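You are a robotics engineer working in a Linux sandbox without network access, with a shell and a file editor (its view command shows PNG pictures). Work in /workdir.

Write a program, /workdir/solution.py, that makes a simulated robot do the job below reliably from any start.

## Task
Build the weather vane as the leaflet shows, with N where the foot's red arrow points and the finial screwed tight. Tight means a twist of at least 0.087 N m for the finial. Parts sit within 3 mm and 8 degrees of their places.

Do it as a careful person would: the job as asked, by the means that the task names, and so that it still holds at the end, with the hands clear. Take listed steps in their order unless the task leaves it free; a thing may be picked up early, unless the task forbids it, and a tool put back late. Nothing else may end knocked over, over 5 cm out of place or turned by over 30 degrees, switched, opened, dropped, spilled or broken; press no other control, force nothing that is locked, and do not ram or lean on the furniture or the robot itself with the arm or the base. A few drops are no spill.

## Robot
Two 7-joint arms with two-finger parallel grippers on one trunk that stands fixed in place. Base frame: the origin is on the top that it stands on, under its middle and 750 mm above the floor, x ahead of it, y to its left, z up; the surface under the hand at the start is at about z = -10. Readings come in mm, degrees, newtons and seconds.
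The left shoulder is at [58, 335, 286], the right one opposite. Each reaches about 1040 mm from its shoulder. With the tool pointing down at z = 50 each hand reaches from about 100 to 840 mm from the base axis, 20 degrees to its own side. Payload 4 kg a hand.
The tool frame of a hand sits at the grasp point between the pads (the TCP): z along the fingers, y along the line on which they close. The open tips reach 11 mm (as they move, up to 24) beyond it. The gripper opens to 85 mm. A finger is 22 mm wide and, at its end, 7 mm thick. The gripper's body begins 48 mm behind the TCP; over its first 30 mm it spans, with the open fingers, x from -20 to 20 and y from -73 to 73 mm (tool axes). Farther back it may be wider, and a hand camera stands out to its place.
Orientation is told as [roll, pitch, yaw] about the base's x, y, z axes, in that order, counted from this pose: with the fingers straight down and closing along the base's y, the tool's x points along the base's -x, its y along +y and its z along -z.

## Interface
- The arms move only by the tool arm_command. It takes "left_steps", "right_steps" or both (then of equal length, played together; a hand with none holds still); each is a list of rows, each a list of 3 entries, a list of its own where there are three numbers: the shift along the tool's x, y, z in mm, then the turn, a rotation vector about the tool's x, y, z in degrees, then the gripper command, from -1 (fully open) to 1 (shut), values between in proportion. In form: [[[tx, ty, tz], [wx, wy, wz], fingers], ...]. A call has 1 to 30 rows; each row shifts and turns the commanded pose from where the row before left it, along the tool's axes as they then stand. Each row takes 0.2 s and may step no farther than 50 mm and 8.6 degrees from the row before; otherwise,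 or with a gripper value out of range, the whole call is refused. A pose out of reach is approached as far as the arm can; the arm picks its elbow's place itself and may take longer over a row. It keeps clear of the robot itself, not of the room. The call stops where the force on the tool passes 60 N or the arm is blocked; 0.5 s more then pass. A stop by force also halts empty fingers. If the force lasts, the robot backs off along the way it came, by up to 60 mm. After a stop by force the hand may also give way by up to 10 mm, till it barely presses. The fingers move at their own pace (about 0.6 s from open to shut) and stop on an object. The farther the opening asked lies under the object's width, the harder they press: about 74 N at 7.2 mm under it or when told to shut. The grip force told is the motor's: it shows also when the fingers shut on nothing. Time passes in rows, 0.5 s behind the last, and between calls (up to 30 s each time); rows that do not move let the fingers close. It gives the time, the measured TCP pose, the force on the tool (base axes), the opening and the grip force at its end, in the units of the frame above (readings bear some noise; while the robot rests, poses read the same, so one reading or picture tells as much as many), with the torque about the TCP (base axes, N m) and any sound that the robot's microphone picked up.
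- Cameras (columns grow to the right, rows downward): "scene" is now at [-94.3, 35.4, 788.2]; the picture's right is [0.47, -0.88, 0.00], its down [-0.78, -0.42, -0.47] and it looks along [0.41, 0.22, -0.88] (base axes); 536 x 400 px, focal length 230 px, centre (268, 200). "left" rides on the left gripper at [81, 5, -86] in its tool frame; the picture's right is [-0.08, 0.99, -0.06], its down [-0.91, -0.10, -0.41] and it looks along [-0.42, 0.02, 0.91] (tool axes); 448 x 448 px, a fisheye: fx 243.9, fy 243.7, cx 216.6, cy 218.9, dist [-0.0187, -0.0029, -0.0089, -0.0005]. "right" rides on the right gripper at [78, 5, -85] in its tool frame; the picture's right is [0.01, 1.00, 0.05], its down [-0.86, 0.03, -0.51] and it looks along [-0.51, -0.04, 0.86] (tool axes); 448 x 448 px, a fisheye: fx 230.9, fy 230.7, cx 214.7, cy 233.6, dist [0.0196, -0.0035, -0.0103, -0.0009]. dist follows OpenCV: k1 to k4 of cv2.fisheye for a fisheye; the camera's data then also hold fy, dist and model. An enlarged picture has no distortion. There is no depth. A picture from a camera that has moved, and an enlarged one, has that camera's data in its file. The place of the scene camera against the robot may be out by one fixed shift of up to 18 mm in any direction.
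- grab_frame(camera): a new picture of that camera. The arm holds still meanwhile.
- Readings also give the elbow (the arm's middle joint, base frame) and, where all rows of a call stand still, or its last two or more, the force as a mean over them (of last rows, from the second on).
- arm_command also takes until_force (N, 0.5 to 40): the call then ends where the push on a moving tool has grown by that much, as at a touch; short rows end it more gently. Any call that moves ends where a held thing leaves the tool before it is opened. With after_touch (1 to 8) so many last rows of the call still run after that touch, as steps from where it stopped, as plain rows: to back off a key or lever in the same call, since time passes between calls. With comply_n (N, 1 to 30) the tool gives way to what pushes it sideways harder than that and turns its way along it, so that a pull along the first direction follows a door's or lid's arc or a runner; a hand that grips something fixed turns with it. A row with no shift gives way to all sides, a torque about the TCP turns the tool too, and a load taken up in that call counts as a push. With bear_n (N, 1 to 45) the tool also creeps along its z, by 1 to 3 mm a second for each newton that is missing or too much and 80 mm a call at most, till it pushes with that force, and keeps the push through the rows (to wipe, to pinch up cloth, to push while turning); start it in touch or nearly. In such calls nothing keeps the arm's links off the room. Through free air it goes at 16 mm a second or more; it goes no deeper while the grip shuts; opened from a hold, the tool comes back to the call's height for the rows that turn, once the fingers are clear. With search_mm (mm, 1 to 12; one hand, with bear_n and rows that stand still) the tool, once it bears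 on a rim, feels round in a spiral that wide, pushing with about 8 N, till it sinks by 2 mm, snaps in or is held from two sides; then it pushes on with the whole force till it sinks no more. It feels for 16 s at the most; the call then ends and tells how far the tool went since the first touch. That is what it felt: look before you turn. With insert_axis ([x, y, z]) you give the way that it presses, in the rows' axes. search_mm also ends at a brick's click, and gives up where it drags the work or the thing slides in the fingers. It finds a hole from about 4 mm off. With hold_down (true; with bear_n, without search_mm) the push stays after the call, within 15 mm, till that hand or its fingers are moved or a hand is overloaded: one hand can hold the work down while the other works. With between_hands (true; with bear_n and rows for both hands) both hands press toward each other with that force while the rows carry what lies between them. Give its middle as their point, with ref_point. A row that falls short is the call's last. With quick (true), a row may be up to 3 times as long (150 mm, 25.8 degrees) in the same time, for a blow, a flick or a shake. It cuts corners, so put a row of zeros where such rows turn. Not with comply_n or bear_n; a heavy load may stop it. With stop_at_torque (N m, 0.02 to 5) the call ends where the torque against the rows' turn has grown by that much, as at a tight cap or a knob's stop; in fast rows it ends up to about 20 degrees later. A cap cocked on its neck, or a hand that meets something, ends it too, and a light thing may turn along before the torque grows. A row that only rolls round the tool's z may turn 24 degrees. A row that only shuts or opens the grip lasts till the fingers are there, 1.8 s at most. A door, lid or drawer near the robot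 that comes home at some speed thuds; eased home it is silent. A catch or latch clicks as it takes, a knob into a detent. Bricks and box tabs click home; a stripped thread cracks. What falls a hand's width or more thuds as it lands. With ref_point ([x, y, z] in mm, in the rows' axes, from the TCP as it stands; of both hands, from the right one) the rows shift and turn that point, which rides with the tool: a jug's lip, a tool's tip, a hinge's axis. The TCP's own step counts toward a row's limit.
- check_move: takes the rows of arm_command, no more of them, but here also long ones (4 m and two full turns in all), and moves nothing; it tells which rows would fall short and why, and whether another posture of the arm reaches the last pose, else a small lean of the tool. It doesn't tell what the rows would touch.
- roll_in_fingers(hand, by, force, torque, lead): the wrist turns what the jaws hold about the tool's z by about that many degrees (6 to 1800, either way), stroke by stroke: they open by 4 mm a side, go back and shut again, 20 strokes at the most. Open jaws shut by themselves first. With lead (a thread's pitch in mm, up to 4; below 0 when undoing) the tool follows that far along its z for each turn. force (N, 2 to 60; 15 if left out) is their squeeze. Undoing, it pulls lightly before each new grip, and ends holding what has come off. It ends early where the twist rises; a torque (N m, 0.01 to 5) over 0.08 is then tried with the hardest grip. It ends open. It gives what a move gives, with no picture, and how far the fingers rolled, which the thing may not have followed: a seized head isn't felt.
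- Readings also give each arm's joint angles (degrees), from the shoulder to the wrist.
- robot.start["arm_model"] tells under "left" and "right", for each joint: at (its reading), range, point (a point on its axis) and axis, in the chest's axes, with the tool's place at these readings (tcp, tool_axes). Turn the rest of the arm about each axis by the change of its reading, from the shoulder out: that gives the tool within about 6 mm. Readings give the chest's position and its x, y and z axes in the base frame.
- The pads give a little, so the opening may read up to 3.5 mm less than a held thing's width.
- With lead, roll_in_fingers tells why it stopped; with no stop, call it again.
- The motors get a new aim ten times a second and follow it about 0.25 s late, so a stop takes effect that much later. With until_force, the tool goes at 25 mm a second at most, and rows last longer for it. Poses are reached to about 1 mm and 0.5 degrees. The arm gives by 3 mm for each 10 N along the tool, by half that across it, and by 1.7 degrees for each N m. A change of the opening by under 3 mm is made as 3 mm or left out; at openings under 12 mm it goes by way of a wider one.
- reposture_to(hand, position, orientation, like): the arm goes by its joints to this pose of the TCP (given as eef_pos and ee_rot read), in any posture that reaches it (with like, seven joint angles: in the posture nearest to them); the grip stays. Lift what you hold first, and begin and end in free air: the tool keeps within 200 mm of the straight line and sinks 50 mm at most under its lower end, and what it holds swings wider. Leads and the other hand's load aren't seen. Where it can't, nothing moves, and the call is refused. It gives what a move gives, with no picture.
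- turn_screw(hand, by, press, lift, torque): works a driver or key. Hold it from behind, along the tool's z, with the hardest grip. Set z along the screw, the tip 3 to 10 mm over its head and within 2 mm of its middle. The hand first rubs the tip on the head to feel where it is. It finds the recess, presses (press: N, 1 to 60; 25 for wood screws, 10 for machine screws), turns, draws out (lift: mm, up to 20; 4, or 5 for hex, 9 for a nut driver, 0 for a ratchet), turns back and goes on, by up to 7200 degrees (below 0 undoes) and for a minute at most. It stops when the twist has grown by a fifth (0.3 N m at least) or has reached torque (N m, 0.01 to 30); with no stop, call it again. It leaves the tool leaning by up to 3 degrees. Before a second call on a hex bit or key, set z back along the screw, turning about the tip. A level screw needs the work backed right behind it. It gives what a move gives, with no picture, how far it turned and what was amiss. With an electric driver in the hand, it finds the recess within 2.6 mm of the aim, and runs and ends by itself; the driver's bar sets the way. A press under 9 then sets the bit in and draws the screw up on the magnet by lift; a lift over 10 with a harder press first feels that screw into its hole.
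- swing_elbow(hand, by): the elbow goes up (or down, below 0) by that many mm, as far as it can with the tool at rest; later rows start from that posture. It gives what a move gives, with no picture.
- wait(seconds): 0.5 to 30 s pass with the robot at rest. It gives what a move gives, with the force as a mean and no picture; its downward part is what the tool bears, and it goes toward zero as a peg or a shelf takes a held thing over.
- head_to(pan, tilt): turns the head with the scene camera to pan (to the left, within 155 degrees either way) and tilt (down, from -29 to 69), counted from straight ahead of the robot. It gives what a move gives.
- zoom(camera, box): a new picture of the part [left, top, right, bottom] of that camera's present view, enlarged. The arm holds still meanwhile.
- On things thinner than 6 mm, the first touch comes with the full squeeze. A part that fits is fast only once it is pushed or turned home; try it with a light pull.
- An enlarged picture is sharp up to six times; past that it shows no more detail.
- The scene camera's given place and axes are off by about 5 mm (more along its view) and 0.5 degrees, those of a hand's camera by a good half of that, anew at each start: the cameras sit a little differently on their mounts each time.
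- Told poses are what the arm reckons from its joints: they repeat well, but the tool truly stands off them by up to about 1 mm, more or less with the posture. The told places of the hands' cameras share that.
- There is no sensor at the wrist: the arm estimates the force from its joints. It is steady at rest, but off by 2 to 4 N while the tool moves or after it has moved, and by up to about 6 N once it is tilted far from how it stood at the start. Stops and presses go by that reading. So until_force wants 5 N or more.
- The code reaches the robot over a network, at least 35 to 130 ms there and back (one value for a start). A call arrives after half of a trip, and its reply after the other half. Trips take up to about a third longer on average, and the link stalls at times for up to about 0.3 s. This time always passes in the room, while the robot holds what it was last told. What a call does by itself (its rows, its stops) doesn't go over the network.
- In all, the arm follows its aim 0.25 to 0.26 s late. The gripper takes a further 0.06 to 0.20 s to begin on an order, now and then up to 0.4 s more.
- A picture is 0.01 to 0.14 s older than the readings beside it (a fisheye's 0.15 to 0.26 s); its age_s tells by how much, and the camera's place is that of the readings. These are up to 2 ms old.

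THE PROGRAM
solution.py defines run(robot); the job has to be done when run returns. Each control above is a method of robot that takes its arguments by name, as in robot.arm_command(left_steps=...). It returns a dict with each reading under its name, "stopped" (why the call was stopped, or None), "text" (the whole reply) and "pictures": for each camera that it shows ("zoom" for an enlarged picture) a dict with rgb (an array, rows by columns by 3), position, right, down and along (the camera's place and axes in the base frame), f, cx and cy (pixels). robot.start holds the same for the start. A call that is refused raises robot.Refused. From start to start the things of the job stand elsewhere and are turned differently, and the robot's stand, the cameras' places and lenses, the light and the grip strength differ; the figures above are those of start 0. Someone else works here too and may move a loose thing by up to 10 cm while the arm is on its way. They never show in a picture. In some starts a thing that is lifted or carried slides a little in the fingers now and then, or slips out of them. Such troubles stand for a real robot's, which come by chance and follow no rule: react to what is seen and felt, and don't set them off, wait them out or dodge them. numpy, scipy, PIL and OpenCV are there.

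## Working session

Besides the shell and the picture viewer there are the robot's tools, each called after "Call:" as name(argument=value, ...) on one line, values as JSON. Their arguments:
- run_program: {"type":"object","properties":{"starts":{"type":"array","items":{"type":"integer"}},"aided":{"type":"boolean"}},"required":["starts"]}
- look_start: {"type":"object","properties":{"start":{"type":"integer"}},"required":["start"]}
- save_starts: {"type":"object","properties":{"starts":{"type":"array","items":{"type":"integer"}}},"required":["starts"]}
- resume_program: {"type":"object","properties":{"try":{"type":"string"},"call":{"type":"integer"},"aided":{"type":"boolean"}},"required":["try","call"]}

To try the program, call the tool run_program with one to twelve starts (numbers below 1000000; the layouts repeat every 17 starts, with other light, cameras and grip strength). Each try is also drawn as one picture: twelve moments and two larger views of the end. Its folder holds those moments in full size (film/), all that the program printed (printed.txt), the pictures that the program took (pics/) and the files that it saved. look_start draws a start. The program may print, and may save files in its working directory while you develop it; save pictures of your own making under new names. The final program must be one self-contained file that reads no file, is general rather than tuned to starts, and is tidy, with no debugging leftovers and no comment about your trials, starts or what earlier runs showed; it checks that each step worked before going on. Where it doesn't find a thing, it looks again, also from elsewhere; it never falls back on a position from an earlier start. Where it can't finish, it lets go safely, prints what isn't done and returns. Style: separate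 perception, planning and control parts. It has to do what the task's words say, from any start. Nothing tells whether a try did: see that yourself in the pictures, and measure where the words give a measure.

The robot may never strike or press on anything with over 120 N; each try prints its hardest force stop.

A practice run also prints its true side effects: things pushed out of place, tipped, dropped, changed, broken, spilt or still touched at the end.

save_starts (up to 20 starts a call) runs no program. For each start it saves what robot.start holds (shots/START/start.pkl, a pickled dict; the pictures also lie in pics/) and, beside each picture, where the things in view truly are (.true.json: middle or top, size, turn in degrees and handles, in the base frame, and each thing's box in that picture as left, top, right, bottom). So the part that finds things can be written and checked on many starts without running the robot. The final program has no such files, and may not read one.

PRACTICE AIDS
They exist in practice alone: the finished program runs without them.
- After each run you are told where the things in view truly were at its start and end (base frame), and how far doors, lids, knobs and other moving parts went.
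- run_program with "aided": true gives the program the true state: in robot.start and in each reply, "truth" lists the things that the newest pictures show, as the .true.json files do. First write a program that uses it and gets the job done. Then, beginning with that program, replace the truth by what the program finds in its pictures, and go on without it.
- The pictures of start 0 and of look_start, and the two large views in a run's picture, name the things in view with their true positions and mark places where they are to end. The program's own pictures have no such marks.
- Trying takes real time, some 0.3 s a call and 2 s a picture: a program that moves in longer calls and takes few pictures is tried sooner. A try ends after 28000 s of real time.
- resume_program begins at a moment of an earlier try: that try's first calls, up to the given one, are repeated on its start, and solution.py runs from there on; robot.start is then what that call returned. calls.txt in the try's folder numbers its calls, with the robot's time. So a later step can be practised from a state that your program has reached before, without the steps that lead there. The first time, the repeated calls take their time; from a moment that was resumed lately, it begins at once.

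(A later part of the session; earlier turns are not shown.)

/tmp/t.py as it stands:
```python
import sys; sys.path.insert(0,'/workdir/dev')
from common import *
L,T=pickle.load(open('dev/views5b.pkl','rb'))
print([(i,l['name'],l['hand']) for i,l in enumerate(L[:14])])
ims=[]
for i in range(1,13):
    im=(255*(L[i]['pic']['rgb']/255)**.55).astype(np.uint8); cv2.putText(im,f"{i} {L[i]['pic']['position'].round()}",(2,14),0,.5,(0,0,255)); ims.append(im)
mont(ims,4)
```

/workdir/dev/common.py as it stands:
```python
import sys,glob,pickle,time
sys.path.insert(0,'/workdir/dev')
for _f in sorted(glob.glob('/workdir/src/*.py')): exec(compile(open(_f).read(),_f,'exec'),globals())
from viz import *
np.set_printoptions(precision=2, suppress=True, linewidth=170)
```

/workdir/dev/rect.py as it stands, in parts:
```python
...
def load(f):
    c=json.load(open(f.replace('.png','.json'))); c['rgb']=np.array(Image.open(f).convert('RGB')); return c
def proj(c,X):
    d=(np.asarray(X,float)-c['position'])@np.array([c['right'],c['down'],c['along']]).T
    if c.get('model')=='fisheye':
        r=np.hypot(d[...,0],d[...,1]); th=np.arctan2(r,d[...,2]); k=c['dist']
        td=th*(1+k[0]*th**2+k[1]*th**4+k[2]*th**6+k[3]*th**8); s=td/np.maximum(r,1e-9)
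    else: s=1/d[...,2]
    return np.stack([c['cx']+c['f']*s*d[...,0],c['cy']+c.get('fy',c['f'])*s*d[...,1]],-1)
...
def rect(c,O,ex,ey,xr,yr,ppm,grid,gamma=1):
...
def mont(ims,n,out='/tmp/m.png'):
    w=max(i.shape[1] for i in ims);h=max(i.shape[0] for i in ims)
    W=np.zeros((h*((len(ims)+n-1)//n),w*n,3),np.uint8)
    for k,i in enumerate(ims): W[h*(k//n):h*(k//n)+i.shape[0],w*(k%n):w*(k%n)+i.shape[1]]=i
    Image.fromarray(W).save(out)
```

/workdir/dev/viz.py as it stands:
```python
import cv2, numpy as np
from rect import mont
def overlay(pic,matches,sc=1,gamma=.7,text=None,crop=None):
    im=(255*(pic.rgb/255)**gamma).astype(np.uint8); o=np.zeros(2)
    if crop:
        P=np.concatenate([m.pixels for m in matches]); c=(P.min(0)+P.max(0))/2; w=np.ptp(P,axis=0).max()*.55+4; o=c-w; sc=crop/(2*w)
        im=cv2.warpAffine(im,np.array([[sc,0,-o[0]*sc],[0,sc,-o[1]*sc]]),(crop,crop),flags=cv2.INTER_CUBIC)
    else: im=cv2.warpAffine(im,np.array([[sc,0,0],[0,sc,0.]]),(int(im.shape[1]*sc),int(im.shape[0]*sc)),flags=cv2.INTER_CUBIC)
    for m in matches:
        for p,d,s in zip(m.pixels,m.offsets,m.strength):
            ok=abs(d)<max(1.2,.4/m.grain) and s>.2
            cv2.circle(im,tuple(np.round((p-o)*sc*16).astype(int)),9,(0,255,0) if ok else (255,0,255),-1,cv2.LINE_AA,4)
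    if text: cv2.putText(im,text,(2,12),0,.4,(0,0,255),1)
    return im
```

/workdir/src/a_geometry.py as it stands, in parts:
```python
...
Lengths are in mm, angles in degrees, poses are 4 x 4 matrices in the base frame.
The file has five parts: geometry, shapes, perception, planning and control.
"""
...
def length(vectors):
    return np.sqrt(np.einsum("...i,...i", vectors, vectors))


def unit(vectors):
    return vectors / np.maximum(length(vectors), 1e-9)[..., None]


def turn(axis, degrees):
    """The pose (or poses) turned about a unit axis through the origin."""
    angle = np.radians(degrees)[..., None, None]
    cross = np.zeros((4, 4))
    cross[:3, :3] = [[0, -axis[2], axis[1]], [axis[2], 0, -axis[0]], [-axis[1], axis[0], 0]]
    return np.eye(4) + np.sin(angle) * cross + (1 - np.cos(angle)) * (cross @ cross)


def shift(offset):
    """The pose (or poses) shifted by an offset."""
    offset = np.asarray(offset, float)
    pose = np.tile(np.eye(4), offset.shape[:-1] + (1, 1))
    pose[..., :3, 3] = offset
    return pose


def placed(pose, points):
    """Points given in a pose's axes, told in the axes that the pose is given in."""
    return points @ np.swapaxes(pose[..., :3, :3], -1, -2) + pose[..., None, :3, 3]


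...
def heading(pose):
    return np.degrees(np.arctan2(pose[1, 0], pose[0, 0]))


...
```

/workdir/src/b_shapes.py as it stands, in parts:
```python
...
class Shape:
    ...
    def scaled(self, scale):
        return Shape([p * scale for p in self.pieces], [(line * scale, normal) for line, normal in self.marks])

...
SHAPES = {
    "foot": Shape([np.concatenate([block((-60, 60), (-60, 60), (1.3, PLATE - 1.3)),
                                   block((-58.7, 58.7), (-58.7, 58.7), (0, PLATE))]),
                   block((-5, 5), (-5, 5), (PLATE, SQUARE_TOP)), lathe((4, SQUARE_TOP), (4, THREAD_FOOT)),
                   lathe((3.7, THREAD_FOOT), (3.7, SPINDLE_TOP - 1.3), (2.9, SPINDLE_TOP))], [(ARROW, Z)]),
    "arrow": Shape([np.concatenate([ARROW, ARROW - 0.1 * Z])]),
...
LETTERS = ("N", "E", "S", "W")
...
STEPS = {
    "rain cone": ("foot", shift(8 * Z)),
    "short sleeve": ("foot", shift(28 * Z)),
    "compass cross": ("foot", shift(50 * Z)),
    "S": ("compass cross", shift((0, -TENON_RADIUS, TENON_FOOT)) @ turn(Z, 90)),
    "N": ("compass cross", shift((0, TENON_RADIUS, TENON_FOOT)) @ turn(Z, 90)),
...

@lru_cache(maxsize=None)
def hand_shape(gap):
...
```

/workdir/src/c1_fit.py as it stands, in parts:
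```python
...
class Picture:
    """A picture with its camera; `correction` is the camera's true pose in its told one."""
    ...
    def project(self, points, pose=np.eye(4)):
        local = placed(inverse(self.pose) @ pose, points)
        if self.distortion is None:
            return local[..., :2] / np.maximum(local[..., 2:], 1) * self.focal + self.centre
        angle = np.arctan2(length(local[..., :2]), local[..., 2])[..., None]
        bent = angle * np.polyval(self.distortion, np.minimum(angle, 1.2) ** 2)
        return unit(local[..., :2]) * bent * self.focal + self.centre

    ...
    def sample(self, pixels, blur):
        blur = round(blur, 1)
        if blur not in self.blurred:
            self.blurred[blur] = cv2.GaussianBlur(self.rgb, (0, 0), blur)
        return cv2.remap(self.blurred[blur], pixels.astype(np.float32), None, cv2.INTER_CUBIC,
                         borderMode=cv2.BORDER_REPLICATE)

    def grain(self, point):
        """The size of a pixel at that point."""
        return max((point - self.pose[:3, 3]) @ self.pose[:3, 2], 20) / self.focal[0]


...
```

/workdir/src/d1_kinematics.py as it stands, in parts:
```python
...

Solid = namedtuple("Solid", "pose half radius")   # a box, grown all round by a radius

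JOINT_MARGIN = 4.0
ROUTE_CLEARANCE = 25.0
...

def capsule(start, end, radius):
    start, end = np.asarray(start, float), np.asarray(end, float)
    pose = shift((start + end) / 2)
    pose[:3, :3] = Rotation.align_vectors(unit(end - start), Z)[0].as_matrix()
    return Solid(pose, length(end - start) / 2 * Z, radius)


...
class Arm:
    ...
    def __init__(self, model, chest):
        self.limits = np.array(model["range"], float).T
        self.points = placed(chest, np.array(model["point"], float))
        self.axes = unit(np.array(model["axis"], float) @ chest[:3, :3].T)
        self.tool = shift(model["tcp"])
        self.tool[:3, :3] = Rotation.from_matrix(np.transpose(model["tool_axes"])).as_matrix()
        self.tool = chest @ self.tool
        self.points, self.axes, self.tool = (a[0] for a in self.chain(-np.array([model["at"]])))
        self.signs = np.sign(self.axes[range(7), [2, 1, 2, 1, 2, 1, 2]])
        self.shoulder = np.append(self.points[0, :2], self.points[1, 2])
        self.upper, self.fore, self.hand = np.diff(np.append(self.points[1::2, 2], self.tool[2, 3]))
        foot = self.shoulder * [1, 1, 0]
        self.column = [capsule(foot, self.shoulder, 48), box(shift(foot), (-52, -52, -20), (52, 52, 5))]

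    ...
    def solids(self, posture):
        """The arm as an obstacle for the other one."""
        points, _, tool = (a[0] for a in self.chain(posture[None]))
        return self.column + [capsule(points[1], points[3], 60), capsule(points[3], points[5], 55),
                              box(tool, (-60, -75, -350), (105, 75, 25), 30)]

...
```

View /tmp/m.png

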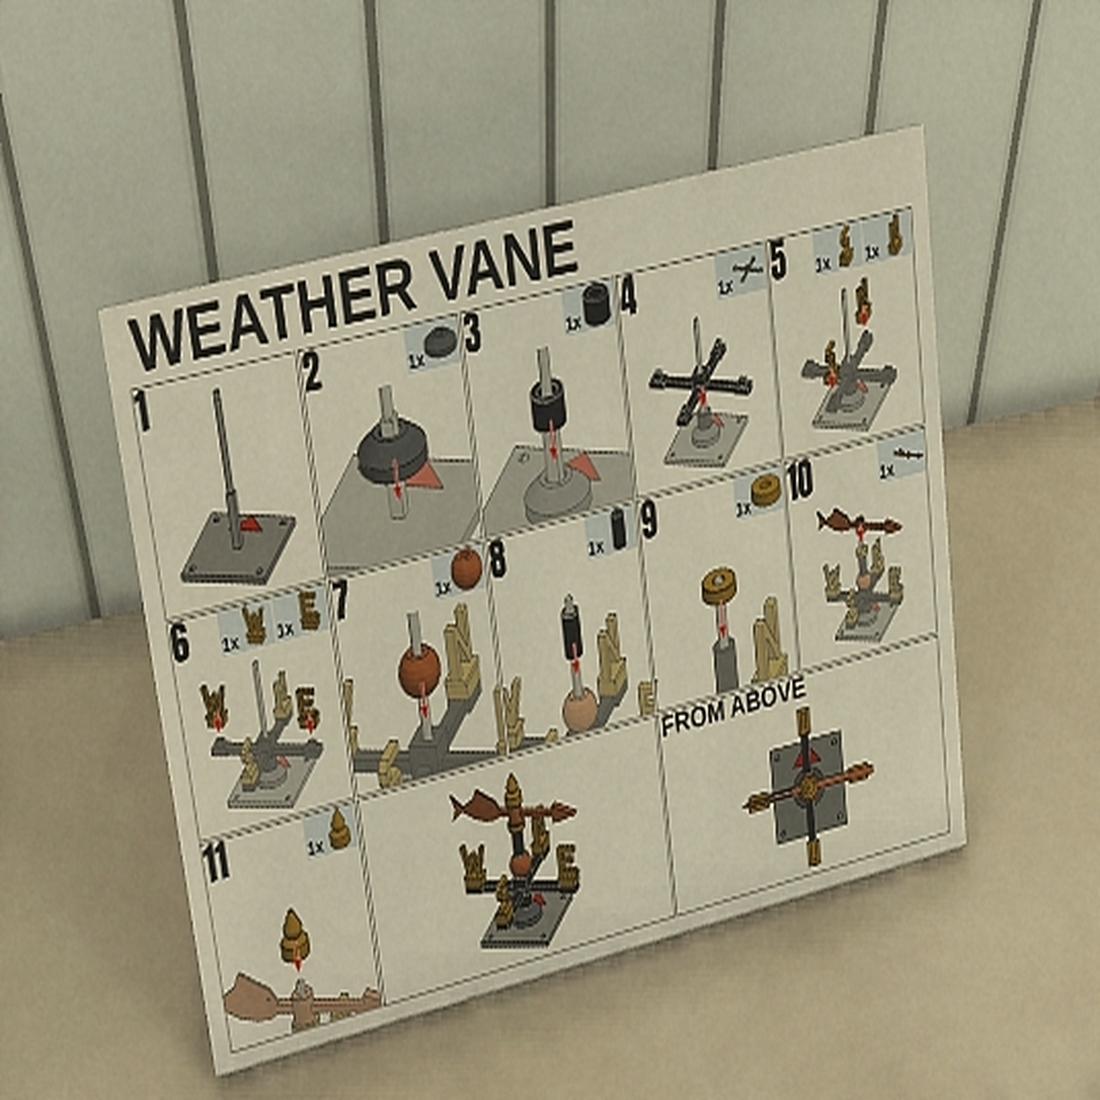

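```bash
cd /workdir && sed -i "s/l\['hand'\]/l.get('hand')/" /tmp/t.py && python3 /tmp/t.py
```

```text
[(0, 'leaf', None), (1, 'leaf', None), (2, 'leaf', None), (3, 'leaf', None), (4, 'leaf', None), (5, 'leaf', None), (6, 'leaf', None), (7, 'fingers', 'left'), (8, 'fingers', 'left'), (9, 'fingers', 'left'), (10, 'fingers', 'right'), (11, 'fingers', 'right'), (12, 'fingers', 'right'), (13, 'foot', 'right')]
```

View /tmp/m.png

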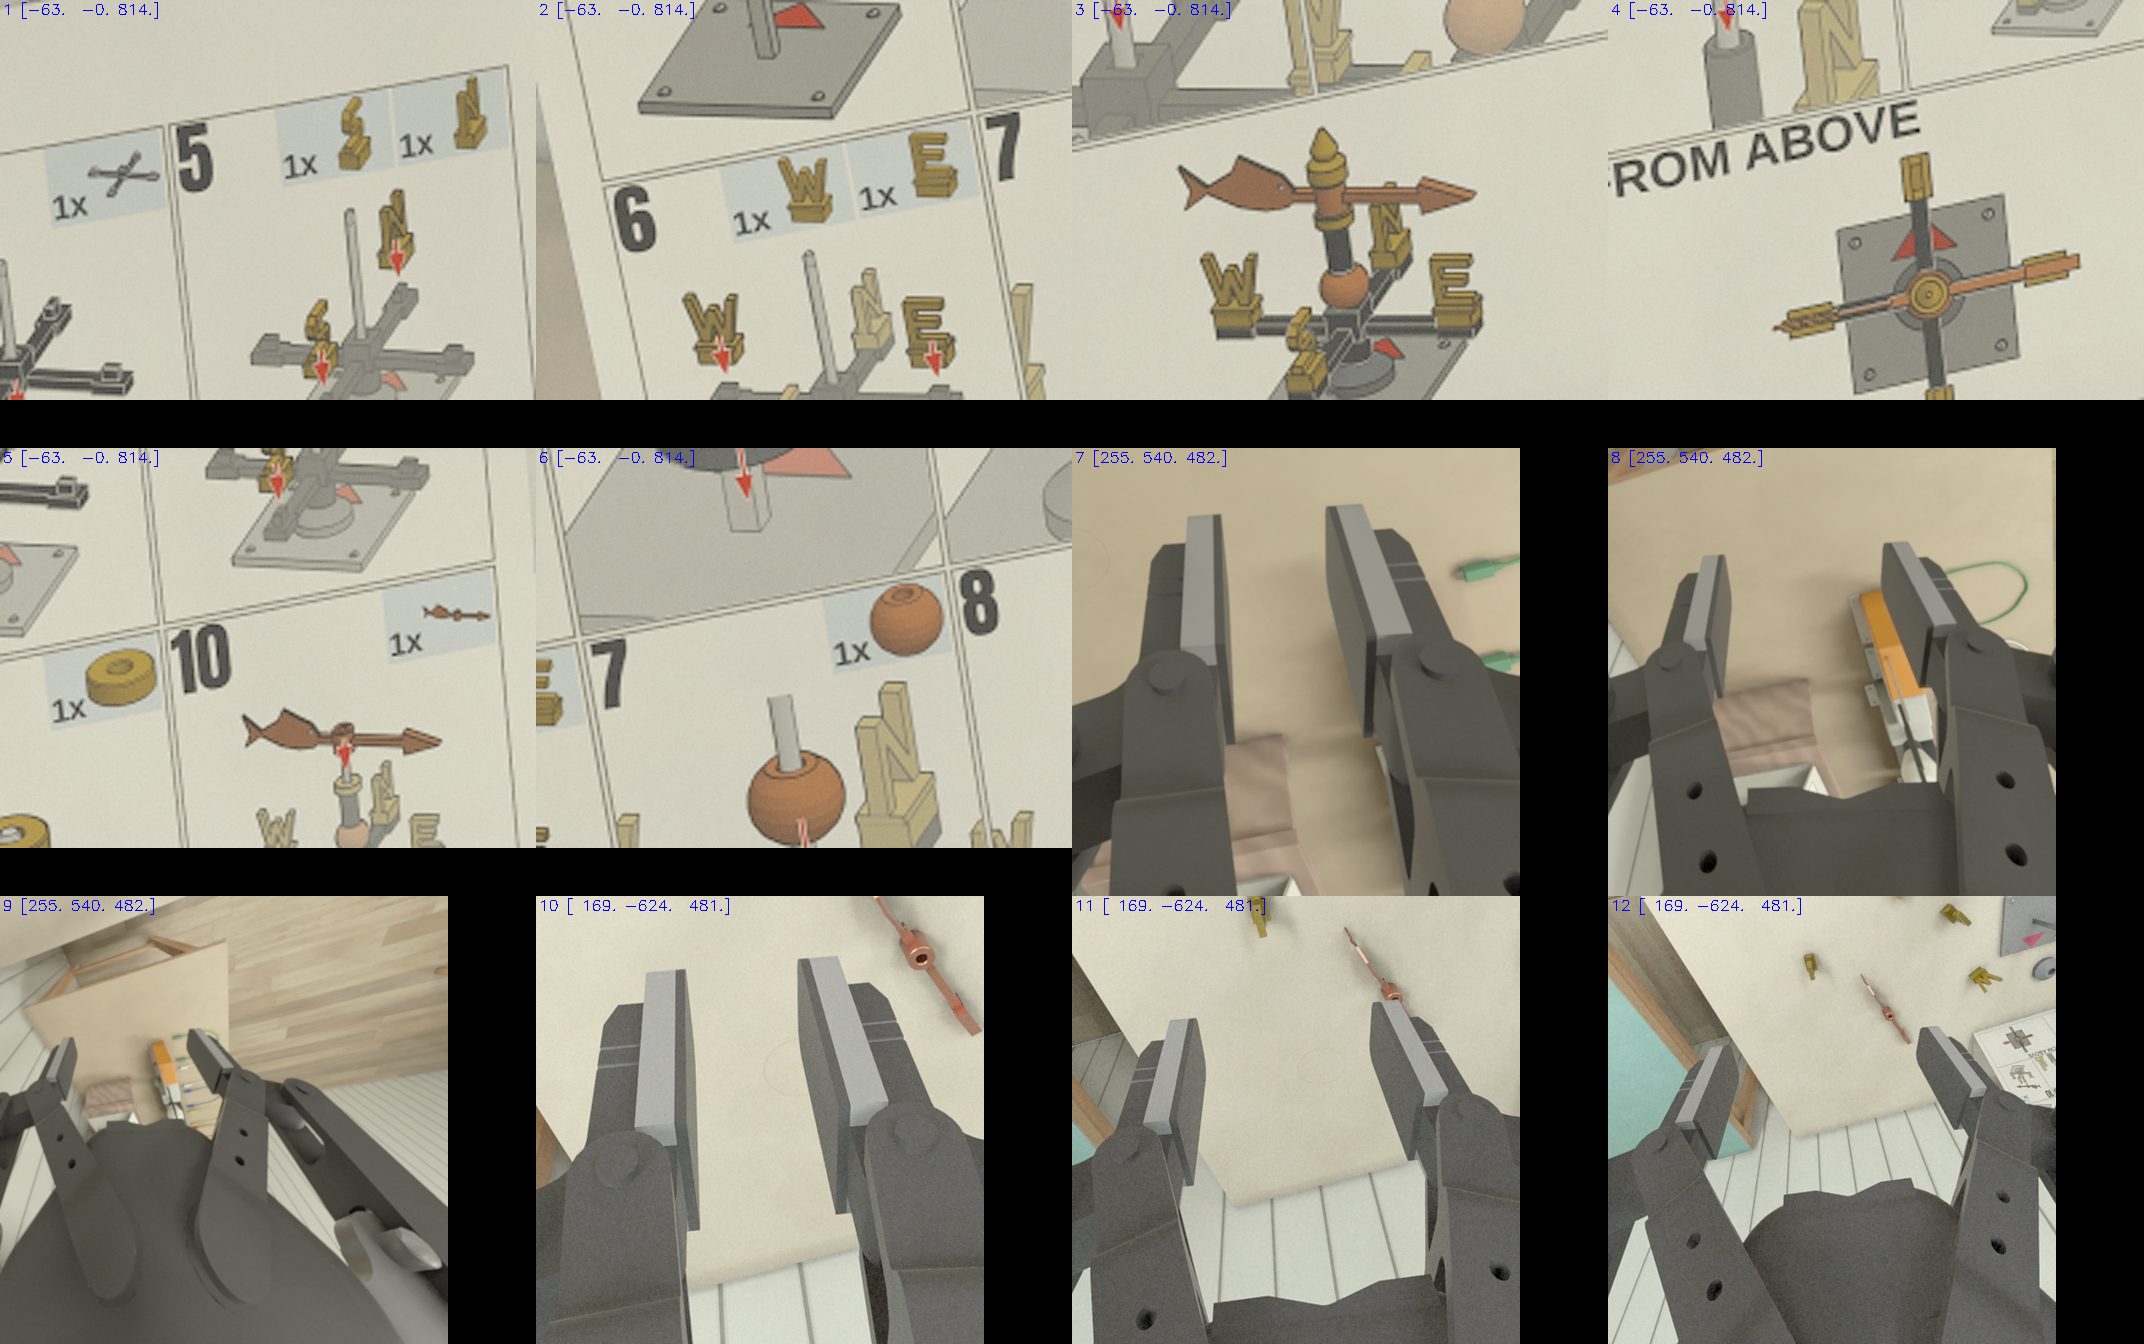

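```bash
cd /workdir && cat > /tmp/t.py <<'E'
import sys; sys.path.insert(0,'/workdir/dev')
from common import *
from rect import *
from scipy.optimize import least_squares
L,T=pickle.load(open('dev/views5b.pkl','rb'))
t=T['leaflet']; print(t); k=1.069
c=L[0]['pic']; H,W=c['rgb'].shape[:2]
px=np.array([(218,1076),(967,842),(922,124),(99,309)])/1100*[W,H]
P=shift(t['centre'][:2]+[-10])@turn(Z,t['yaw'])
def f(v):
    G=shift(v[:3])@P@turn(Z,v[4])@shift((0,-91*k,0))@turn(X,-v[3])
    return (proj(c,placed(G,k*np.array([(-199,0,0),(199,0,0),(199,0,v[5]),(-199,0,v[5])])))-px).ravel()
r=least_squares(f,[0,0,0,30,0,290]); print(r.x,r.fun)
v=r.x; G=shift(v[:3])@P@turn(Z,v[4])@shift((0,-91*k,0))@turn(X,-v[3])
im=rect(c,G[:3,3],G[:3,0]*k,G[:3,2]*k,(-220,220),(-20,320),2.5,20)
ims=[im]
for s in (1,3,15):
    st=pickle.load(open(f'shots/{s}/start.pkl','rb'))
    ims+=[st['pictures'][h]['rgb'] for h in ('left','right')]
mont(ims[1:],3,'/tmp/m2.png'); mont(ims[:1],1)
E
python3 /tmp/t.py
```

```text
{'name': 'leaflet', 'centre': [630.0, 7.0, 124.0], 'size': [425.0, 195.0, 268.0], 'yaw': -74.0, 'tilt': 0, 'foot_top_z': [-10.0, 259.0]}
[-10.57  -5.08   5.74  30.33  -0.48 284.83] [-0.   -0.3   0.08  0.31 -0.07 -0.35 -0.01  0.34]
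```

View /tmp/m.png

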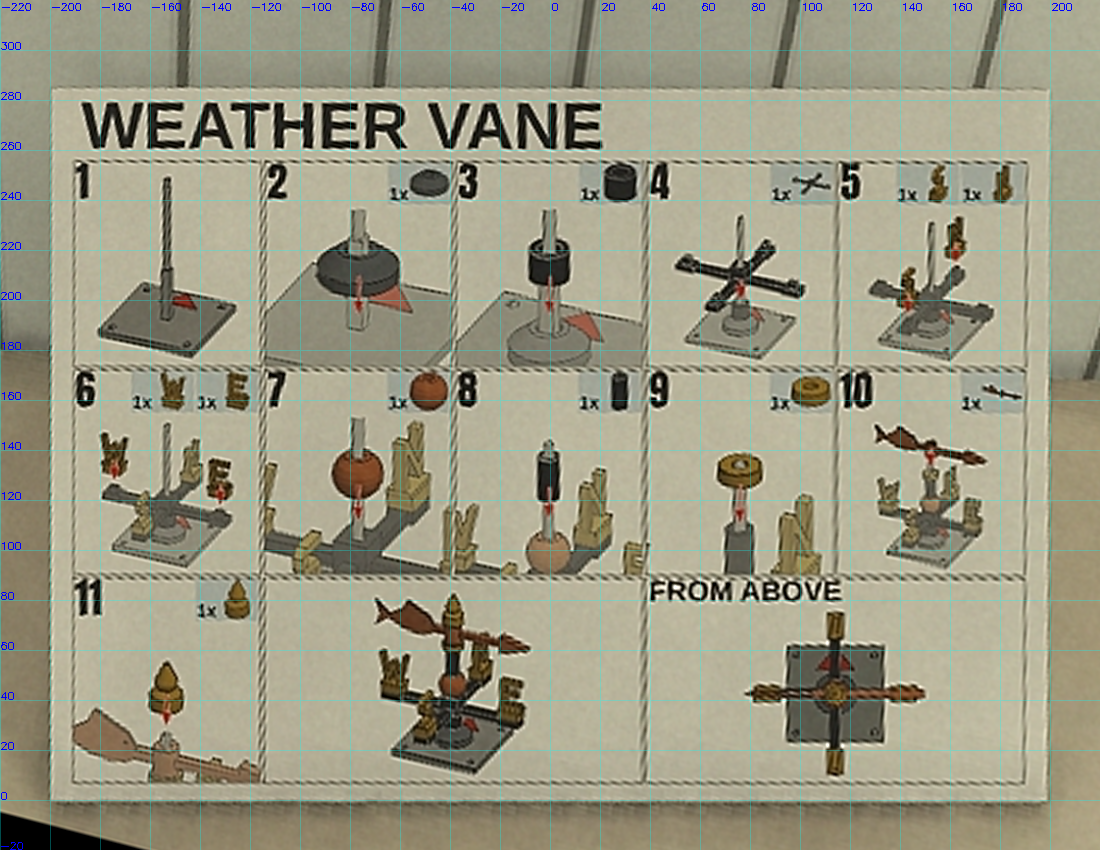

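View /tmp/m2.png

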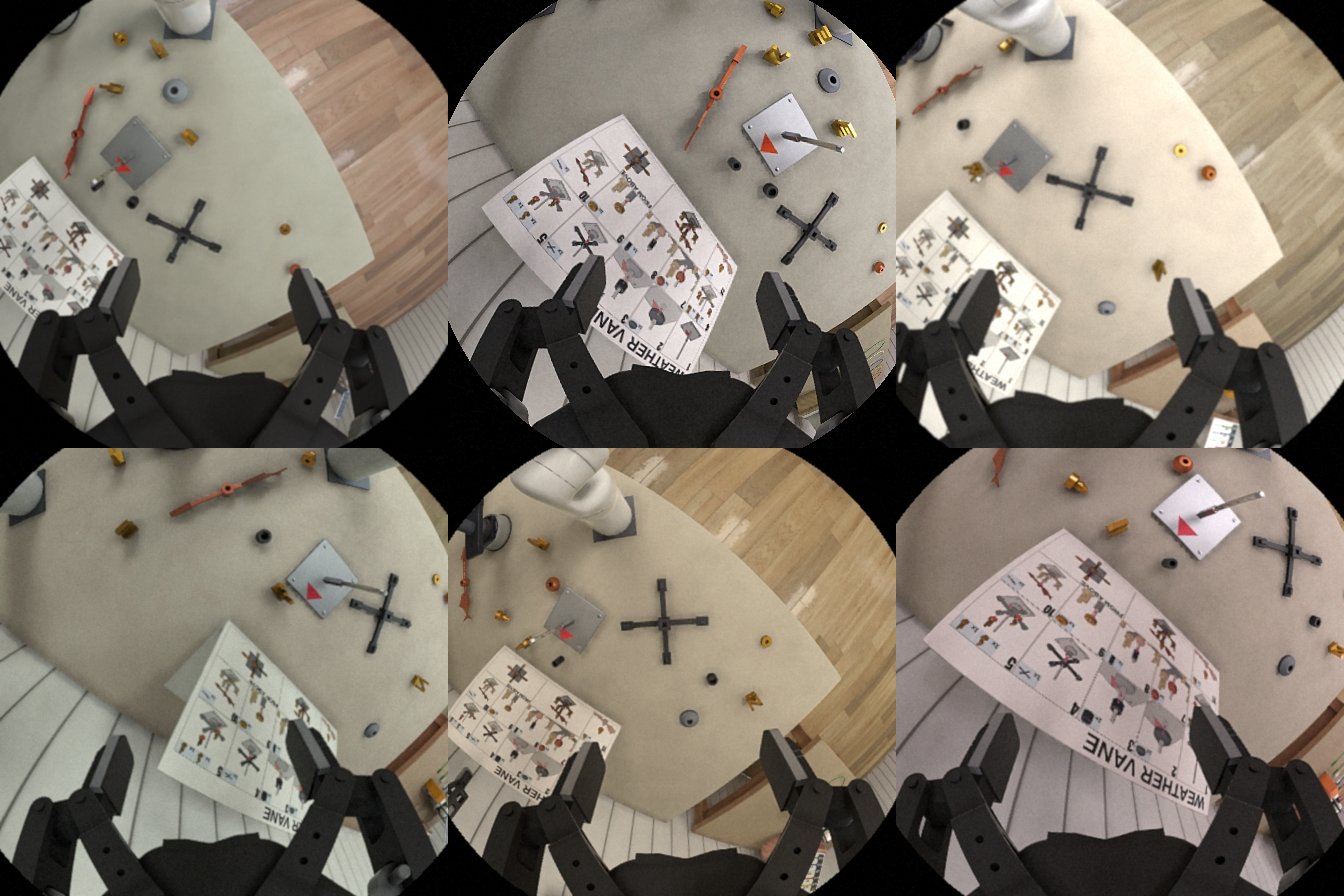

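```bash
cd /workdir && python3 - <<'E'
import re
g=open('src/a_geometry.py').read()
g=g.replace("The file has five parts: geometry, shapes, perception, planning and control.","The file has these parts: geometry, shapes, the scene, perception, planning, control and the job.")
g+='''Solid = namedtuple("Solid", "pose half radius")   # a box, grown by a radius in its x and y


def rod(start, end, radius, overhang=0.0):
    start, end = np.asarray(start, float), np.asarray(end, float)
    pose = shift((start + end) / 2)
    pose[:3, :3] = Rotation.align_vectors(unit(end - start), Z)[0].as_matrix()
    return Solid(pose, (length(end - start) / 2 + overhang) * Z, radius)


def box(pose, low, high, radius=0.0):
    low, high = np.asarray(low, float), np.asarray(high, float)
    return Solid(pose @ shift((low + high) / 2), (high - low) / 2 - radius * (X + Y), radius)


def distance(points, solid):
    over = np.maximum(np.abs((points - solid.pose[:3, 3]) @ solid.pose[:3, :3]) - solid.half, 0)
    return np.sqrt(np.maximum(length(over[..., :2]) - solid.radius, 0) ** 2 + over[..., 2] ** 2)


def clearance(centres, radii, solids):
    """How far each set of spheres keeps from the solids, up to 40 mm; centres is (sets, spheres, 3)."""
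    result = np.full(len(centres), 40.0)
    middle = (centres.min(1) + centres.max(1)) / 2
    spread = (length(centres - middle[:, None]) + radii).max(1)
    for solid in solids:
        near = distance(middle, solid) - spread < result
        if near.any():
            result[near] = np.minimum(result[near], (distance(centres[near], solid) - radii).min(1))
    return result


def obstructed(eyes, points, solids, margin):
    """Which lines from the eye (or eyes) to the points pass within the margin of a solid."""
    eyes, points = np.broadcast_arrays(eyes, points)
    result = np.zeros(len(points), bool)
    for solid in solids:
        off_line = length(np.cross(solid.pose[:3, 3] - points, unit(eyes - points)))
        near = np.flatnonzero(~result & (off_line < length(solid.half) + solid.radius + margin))
        nearest, stride = (eyes[near] + points[near]) / 2, (eyes[near] - points[near]) / 4
        for _ in range(8):
            falls = distance(nearest + stride / 50, solid) < distance(nearest, solid)
            nearest, stride = nearest + np.where(falls[:, None], stride, -stride), stride / 2
        result[near] = distance(nearest, solid) < margin
    return result


'''
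open('src/a_geometry.py','w').write(g)
k=open('src/d1_kinematics.py').read()
a=k.index('Solid = namedtuple'); b=k.index('JOINT_MARGIN'); k=k[:a]+k[b:]
a=k.index('def capsule'); b=k.index('@lru_cache'); k=k[:a]+k[b:]
k=k.replace("[capsule(foot, self.shoulder, 48), box(shift(foot), (-52, -52, -20), (52, 52, 5))]","[rod(foot, self.shoulder, 48, 45), box(shift(foot), (-52, -52, -20), (52, 52, 5))]")
k=k.replace("[capsule(points[1], points[3], 60), capsule(points[3], points[5], 55),","[rod(points[1], points[3], 62, 50), rod(points[3], points[5], 55, 45),")
open('src/d1_kinematics.py','w').write(k)
E
cat > src/b2_scene.py <<'E'
# =============================================================================
# The scene
# =============================================================================

MAST = [rod((0, 0, -20), (0, 0, 50), 55), rod((0, 0, 50), (0, 0, 80), 35),
        box(np.eye(4), (-122, -30, 73), (72, 30, 100)), rod((3, 0, 97), (-150, 0, 720), 24),
        rod((-130, 0, 690), (-130, 0, 950), 110)]
WALL = [box(np.eye(4), (770, -2000, -100), (900, 2000, 2000)), box(np.eye(4), (695, -2000, 440), (900, 2000, 510))]
TABLE_NEAR, TABLE_FAR, TABLE_HALF_WIDTH = -190.0, 770.0, 640.0
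PAGE_LEAN, PAGE_HALF_WIDTH, PAGE_HEIGHT = 30.0, 199.0, 287.0


class Scene:
    """What is known of the table and of the things on it."""

    def __init__(self):
        self.table = -5.0
        self.scale, self.shapes = 1.0, SHAPES
        self.poses = {}
        self.mounted = []
        self.leaflet, self.leaflet_doubt = None, 0.0

    def resize(self, scale):
        self.scale, self.shapes = scale, {name: shape.scaled(scale) for name, shape in SHAPES.items()}

    def middle(self, name, pose=None):
        return placed(self.poses[name] if pose is None else pose, self.shapes[name].middle[None])[0]

    def resting(self, name, rotation, spot):
        """The pose of a part that rests, turned like this, with its middle over the spot."""
        shape = self.shapes[name]
        offset = spot[:2] - self.middle(name, rotation)[:2]
        return shift((*offset, self.table - placed(rotation, shape.corners)[:, 2].min())) @ rotation

    def goal(self, name):
        carrier, place = STEPS[name]
        return self.poses[carrier] @ shift((self.scale - 1) * place[:3, 3]) @ place

    def covers(self, *but):
        return [(self.shapes[name], pose) for name, pose in self.poses.items() if name not in but]

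    def on_table(self, points):
        return ((points[..., 0] > TABLE_NEAR) & (points[..., 0] < TABLE_FAR)
                & (np.abs(points[..., 1] - self.poses["foot"][1, 3]) < TABLE_HALF_WIDTH))

    def solids_of(self, name, pose):
        pieces = self.shapes[name].pieces
        if name in LETTERS:
            pieces = [np.concatenate(pieces[:2]), np.concatenate(pieces[2:])]
        solids = []
        for piece in pieces:
            low, high = piece.min(0), piece.max(0)
            is_round = length(piece[:, :2]).max() < 1.02 * high[:2].min()
            solids.append(box(pose, low, high, high[:2].min() * is_round))
        return solids

    def fixtures(self):
        """The mast, the wall and the leaflet."""
        if self.leaflet is None:
            return MAST + WALL
        size, doubt, side = self.scale, self.leaflet_doubt, PAGE_HALF_WIDTH
        return MAST + WALL + [
            box(self.leaflet @ pose, np.multiply(low, size) - doubt, np.multiply(high, size) + doubt)
            for pose, low, high in ((turn(X, -PAGE_LEAN), (-side, 0, 0), (side, 5, PAGE_HEIGHT)),
                                    (np.eye(4), (-side, 60, 0), (side, 182, 104)),
                                    (np.eye(4), (-side, 115, 0), (side, 170, 200)))]

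    def solids(self, *but):
        return self.fixtures() + [solid for name, pose in self.poses.items() if name not in but
                                  for solid in self.solids_of(name, pose)]


E
git mv 2>/dev/null; mv src/b_shapes.py src/b1_shapes.py
cat > src/c2_find.py <<'E'
def table_grid(centre, reach, cell):
    """Points on the table round a centre, as rows along y and columns along x."""
    ticks = np.arange(-round(reach / cell), round(reach / cell) + 1) * cell
    return centre + ticks[None, :, None] * X + ticks[:, None, None] * Y


def flattened(points, eye, height):
    """Where the rays from the eye through the points come down to this height."""
    return eye + (points - eye) * ((eye[2] - height) / np.maximum(eye[2] - points[..., 2:], 10))


# Places on the leaflet's page, from the middle of its lower edge, that are printed and that are blank.
INK = [(x, 269) for x in range(-175, 15, 26)] + [
    (-152, 192), (-77, 213), (0, 215), (77, 207), (153, 195), (-153, 113), (-76, 130), (-80, 100), (5, 120),
    (80, 105), (153, 112), (153, 138), (-154, 42), (-178, 25), (-38, 25), (-38, 48), (-45, 68), (114, 32), (114, 52)]
BLANK = [(x, 271) for x in range(55, 190, 32)] + [
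    (-176, 225), (-127, 235), (-38, 222), (32, 215), (113, 225), (115, 182), (47, 140), (115, 140), (-172, 58),
    (-115, 48), (-92, 25), (-92, 68), (15, 25), (15, 65), (55, 22), (55, 60), (170, 22), (170, 68)]


def locate_leaflet(picture, scene):
    """The pose of the middle of the page's lower edge, or None."""
    points = placed(turn(X, -PAGE_LEAN), scene.scale * np.array([(x, 0, z) for x, z in INK + BLANK]))
    pattern = np.repeat([-1 / len(INK), 1 / len(BLANK)], [len(INK), len(BLANK)])
    best = np.array([[500.0, 0, -90]])
    for stride, counts in ((14, (20, 45, 11)), (5, (3, 3, 3)), (1.5, (3, 3, 3))):
        steps = np.array(list(itertools.product(*[range(-n, n + 1) for n in counts]))) * [1, 1, 0.43] * stride
        trials = (best[:, None] + steps).reshape(-1, 3)
        poses = shift(trials * [1, 1, 0] + scene.table * Z) @ turn(Z, trials[:, 2])
        likeness = []
        for batch in np.array_split(poses, len(poses) // 10000 + 1):
            light = np.log(picture.sample(picture.project(points, batch), 6 / picture.grain(500 * X)).mean(2) + 20)
            likeness.append(light @ pattern / (2 * light.std(1) + 0.05))
        likeness = np.concatenate(likeness)
        best = trials[np.argsort(-likeness)[:10]]
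    LOG.append(likeness.max())  #DBG
    return poses[likeness.argmax()] if likeness.max() > 0.55 else None


def red_spots(picture, scene, count=6):
    """The reddest spots of the table, where the foot's arrow may be."""
    grid = table_grid(np.array([350, 0, scene.table]), 600, 4)[:, 70:-50]
    colours = np.log(picture.sample(picture.project(grid), 4 / picture.grain(grid.mean((0, 1)))) + 25)
    redness = 2 * (colours[..., 0] - colours[..., 1]) - np.abs(colours[..., 1] - colours[..., 2])
    redness -= cv2.GaussianBlur(redness, (0, 0), 8)
    peaks = redness == cv2.dilate(redness, np.ones((25, 25)))
    return grid[peaks][np.argsort(-redness[peaks])[:count]]


E
sed -i '1a LOG=[]' dev/common.py
cat > /tmp/t.py <<'E'
import sys; sys.path.insert(0,'/workdir/dev')
from common import *
import os
lay=pickle.load(open('dev/layouts.pkl','rb'))
ims=[]
for s in sorted(map(int,os.listdir('shots'))):
    st=pickle.load(open(f'shots/{s}/start.pkl','rb')); pic=Picture(st['pictures']['scene']); sc=Scene(); sc.scale=1.025
    t0=time.time(); P=locate_leaflet(pic,sc); t=lay[s%17].get('leaflet')
    e=None
    if P is not None:
        c=placed(P,np.array([[0,93,0.]]))[0]; e=(c[:2]-t['centre'][:2],round(heading(P)-t['yaw'],1)) if t else (c,heading(P))
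    sp=red_spots(pic,sc)
    print(s,round(time.time()-t0,1),round(LOG[-1],2),e,sp[0][:2],sp[1][:2])
    row=[]
    for p in sp[:3]:
        row.append(np.clip(pic.sample(pic.project(table_grid(p,100,2)),.5),0,255).astype(np.uint8))
    ims.append(np.hstack(row+[row[0][:,:8]*0]))
mont(ims,5)
E
python3 /tmp/t.py
```

```text
0 0.4 0.43 None [362. 296.] [366. -20.]
1 0.4 0.59 (array([ 13.54, -24.79]), np.float64(0.8)) [414. 176.] [338.  64.]
2 0.4 0.76 (array([599.74, 314.84,  -5.  ]), np.float64(-106.33999999999999)) [278. 300.] [ 122. -148.]
3 0.4 0.48 None [366. 236.] [162.  76.]
4 0.4 0.76 (array([32.48,  7.26]), np.float64(0.9)) [ 394. -140.] [ 450. -352.]
5 0.4 0.47 None [ 338. -160.] [ 82. -44.]
6 0.4 0.51 None [314. -24.] [158.  -8.]
7 0.4 0.64 (array([44.02,  6.59]), np.float64(-1.8)) [270. 292.] [674. 444.]
8 0.4 0.47 None [298. 284.] [702. 368.]
9 0.4 0.51 None [242. 128.] [666. 104.]
10 0.4 0.68 (array([ 22.7 , -11.27]), np.float64(-1.4)) [ 350. -188.] [610.  72.]
11 0.4 0.53 None [338. -24.] [238. 240.]
12 0.4 0.68 (array([-0.98,  5.59]), np.float64(2.2)) [322. -36.] [ 178. -208.]
13 0.4 0.51 None [366. 172.] [  30. -176.]
14 0.4 0.72 (array([611.99, 302.95,  -5.  ]), np.float64(-90.645)) [282. 292.] [ 374. -216.]
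15 0.4 0.71 (array([17.57,  1.06]), np.float64(-1.3)) [334. 184.] [ 106. -144.]
16 0.4 0.67 (array([ 8.03, -7.84]), np.float64(0.7)) [ 306. -188.] [ 30. 216.]
17 0.4 0.49 None [358. 284.] [330. 160.]
18 0.4 0.76 (array([31.81,  6.42]), np.float64(1.5)) [426. 208.] [338.  92.]
19 0.4 0.75 (array([600.24, 295.84,  -5.  ]), np.float64(-106.33999999999999)) [278. 284.] [  30. -548.]
20 0.4 0.48 None [362. 236.] [166.  80.]
21 0.4 0.76 (array([ 25.92, -12.84]), np.float64(-0.4)) [ 390. -156.] [266. 388.]
22 0.4 0.73 (array([37.72, -6.51]), np.float64(-0.7)) [ 370. -164.] [114. -48.]
23 0.4 0.75 (array([ 16.23, -14.42]), np.float64(-0.7)) [306. -28.] [146. -12.]
24 0.4 0.54 None [254. 288.] [ 30. 480.]
25 0.4 0.46 None [326. 252.] [ 286. -240.]
26 0.4 0.77 (array([ 9.4 , -4.91]), np.float64(0.3)) [234. 108.] [170. -28.]
27 0.4 0.53 None [ 358. -188.] [ 30. 144.]
28 0.4 0.56 (array([496.08, 236.43,  -5.  ]), np.float64(-130.635)) [334. -36.] [238. 224.]
29 0.4 0.72 (array([-5.85, 17.97]), np.float64(0.3)) [318. -24.] [ 182. -192.]
30 0.4 0.63 (array([37.95,  8.6 ]), np.float64(-2.0)) [346. 188.] [  30. -172.]
31 0.4 0.7 (array([625. , 297.2,  -5. ]), np.float64(-89.57000000000001)) [298. 284.] [710. 428.]
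32 0.4 0.65 (array([31.62,  3.91]), np.float64(1.9)) [338. 176.] [218. 176.]
33 0.4 0.65 (array([15.86,  5.98]), np.float64(4.1)) [ 314. -184.] [ 30. 232.]
34 0.4 0.51 None [346. 280.] [286.  12.]
51 0.4 0.45 None [346. 284.] [322. 160.]
68 0.4 0.48 None [346. 276.] [294.   8.]
```

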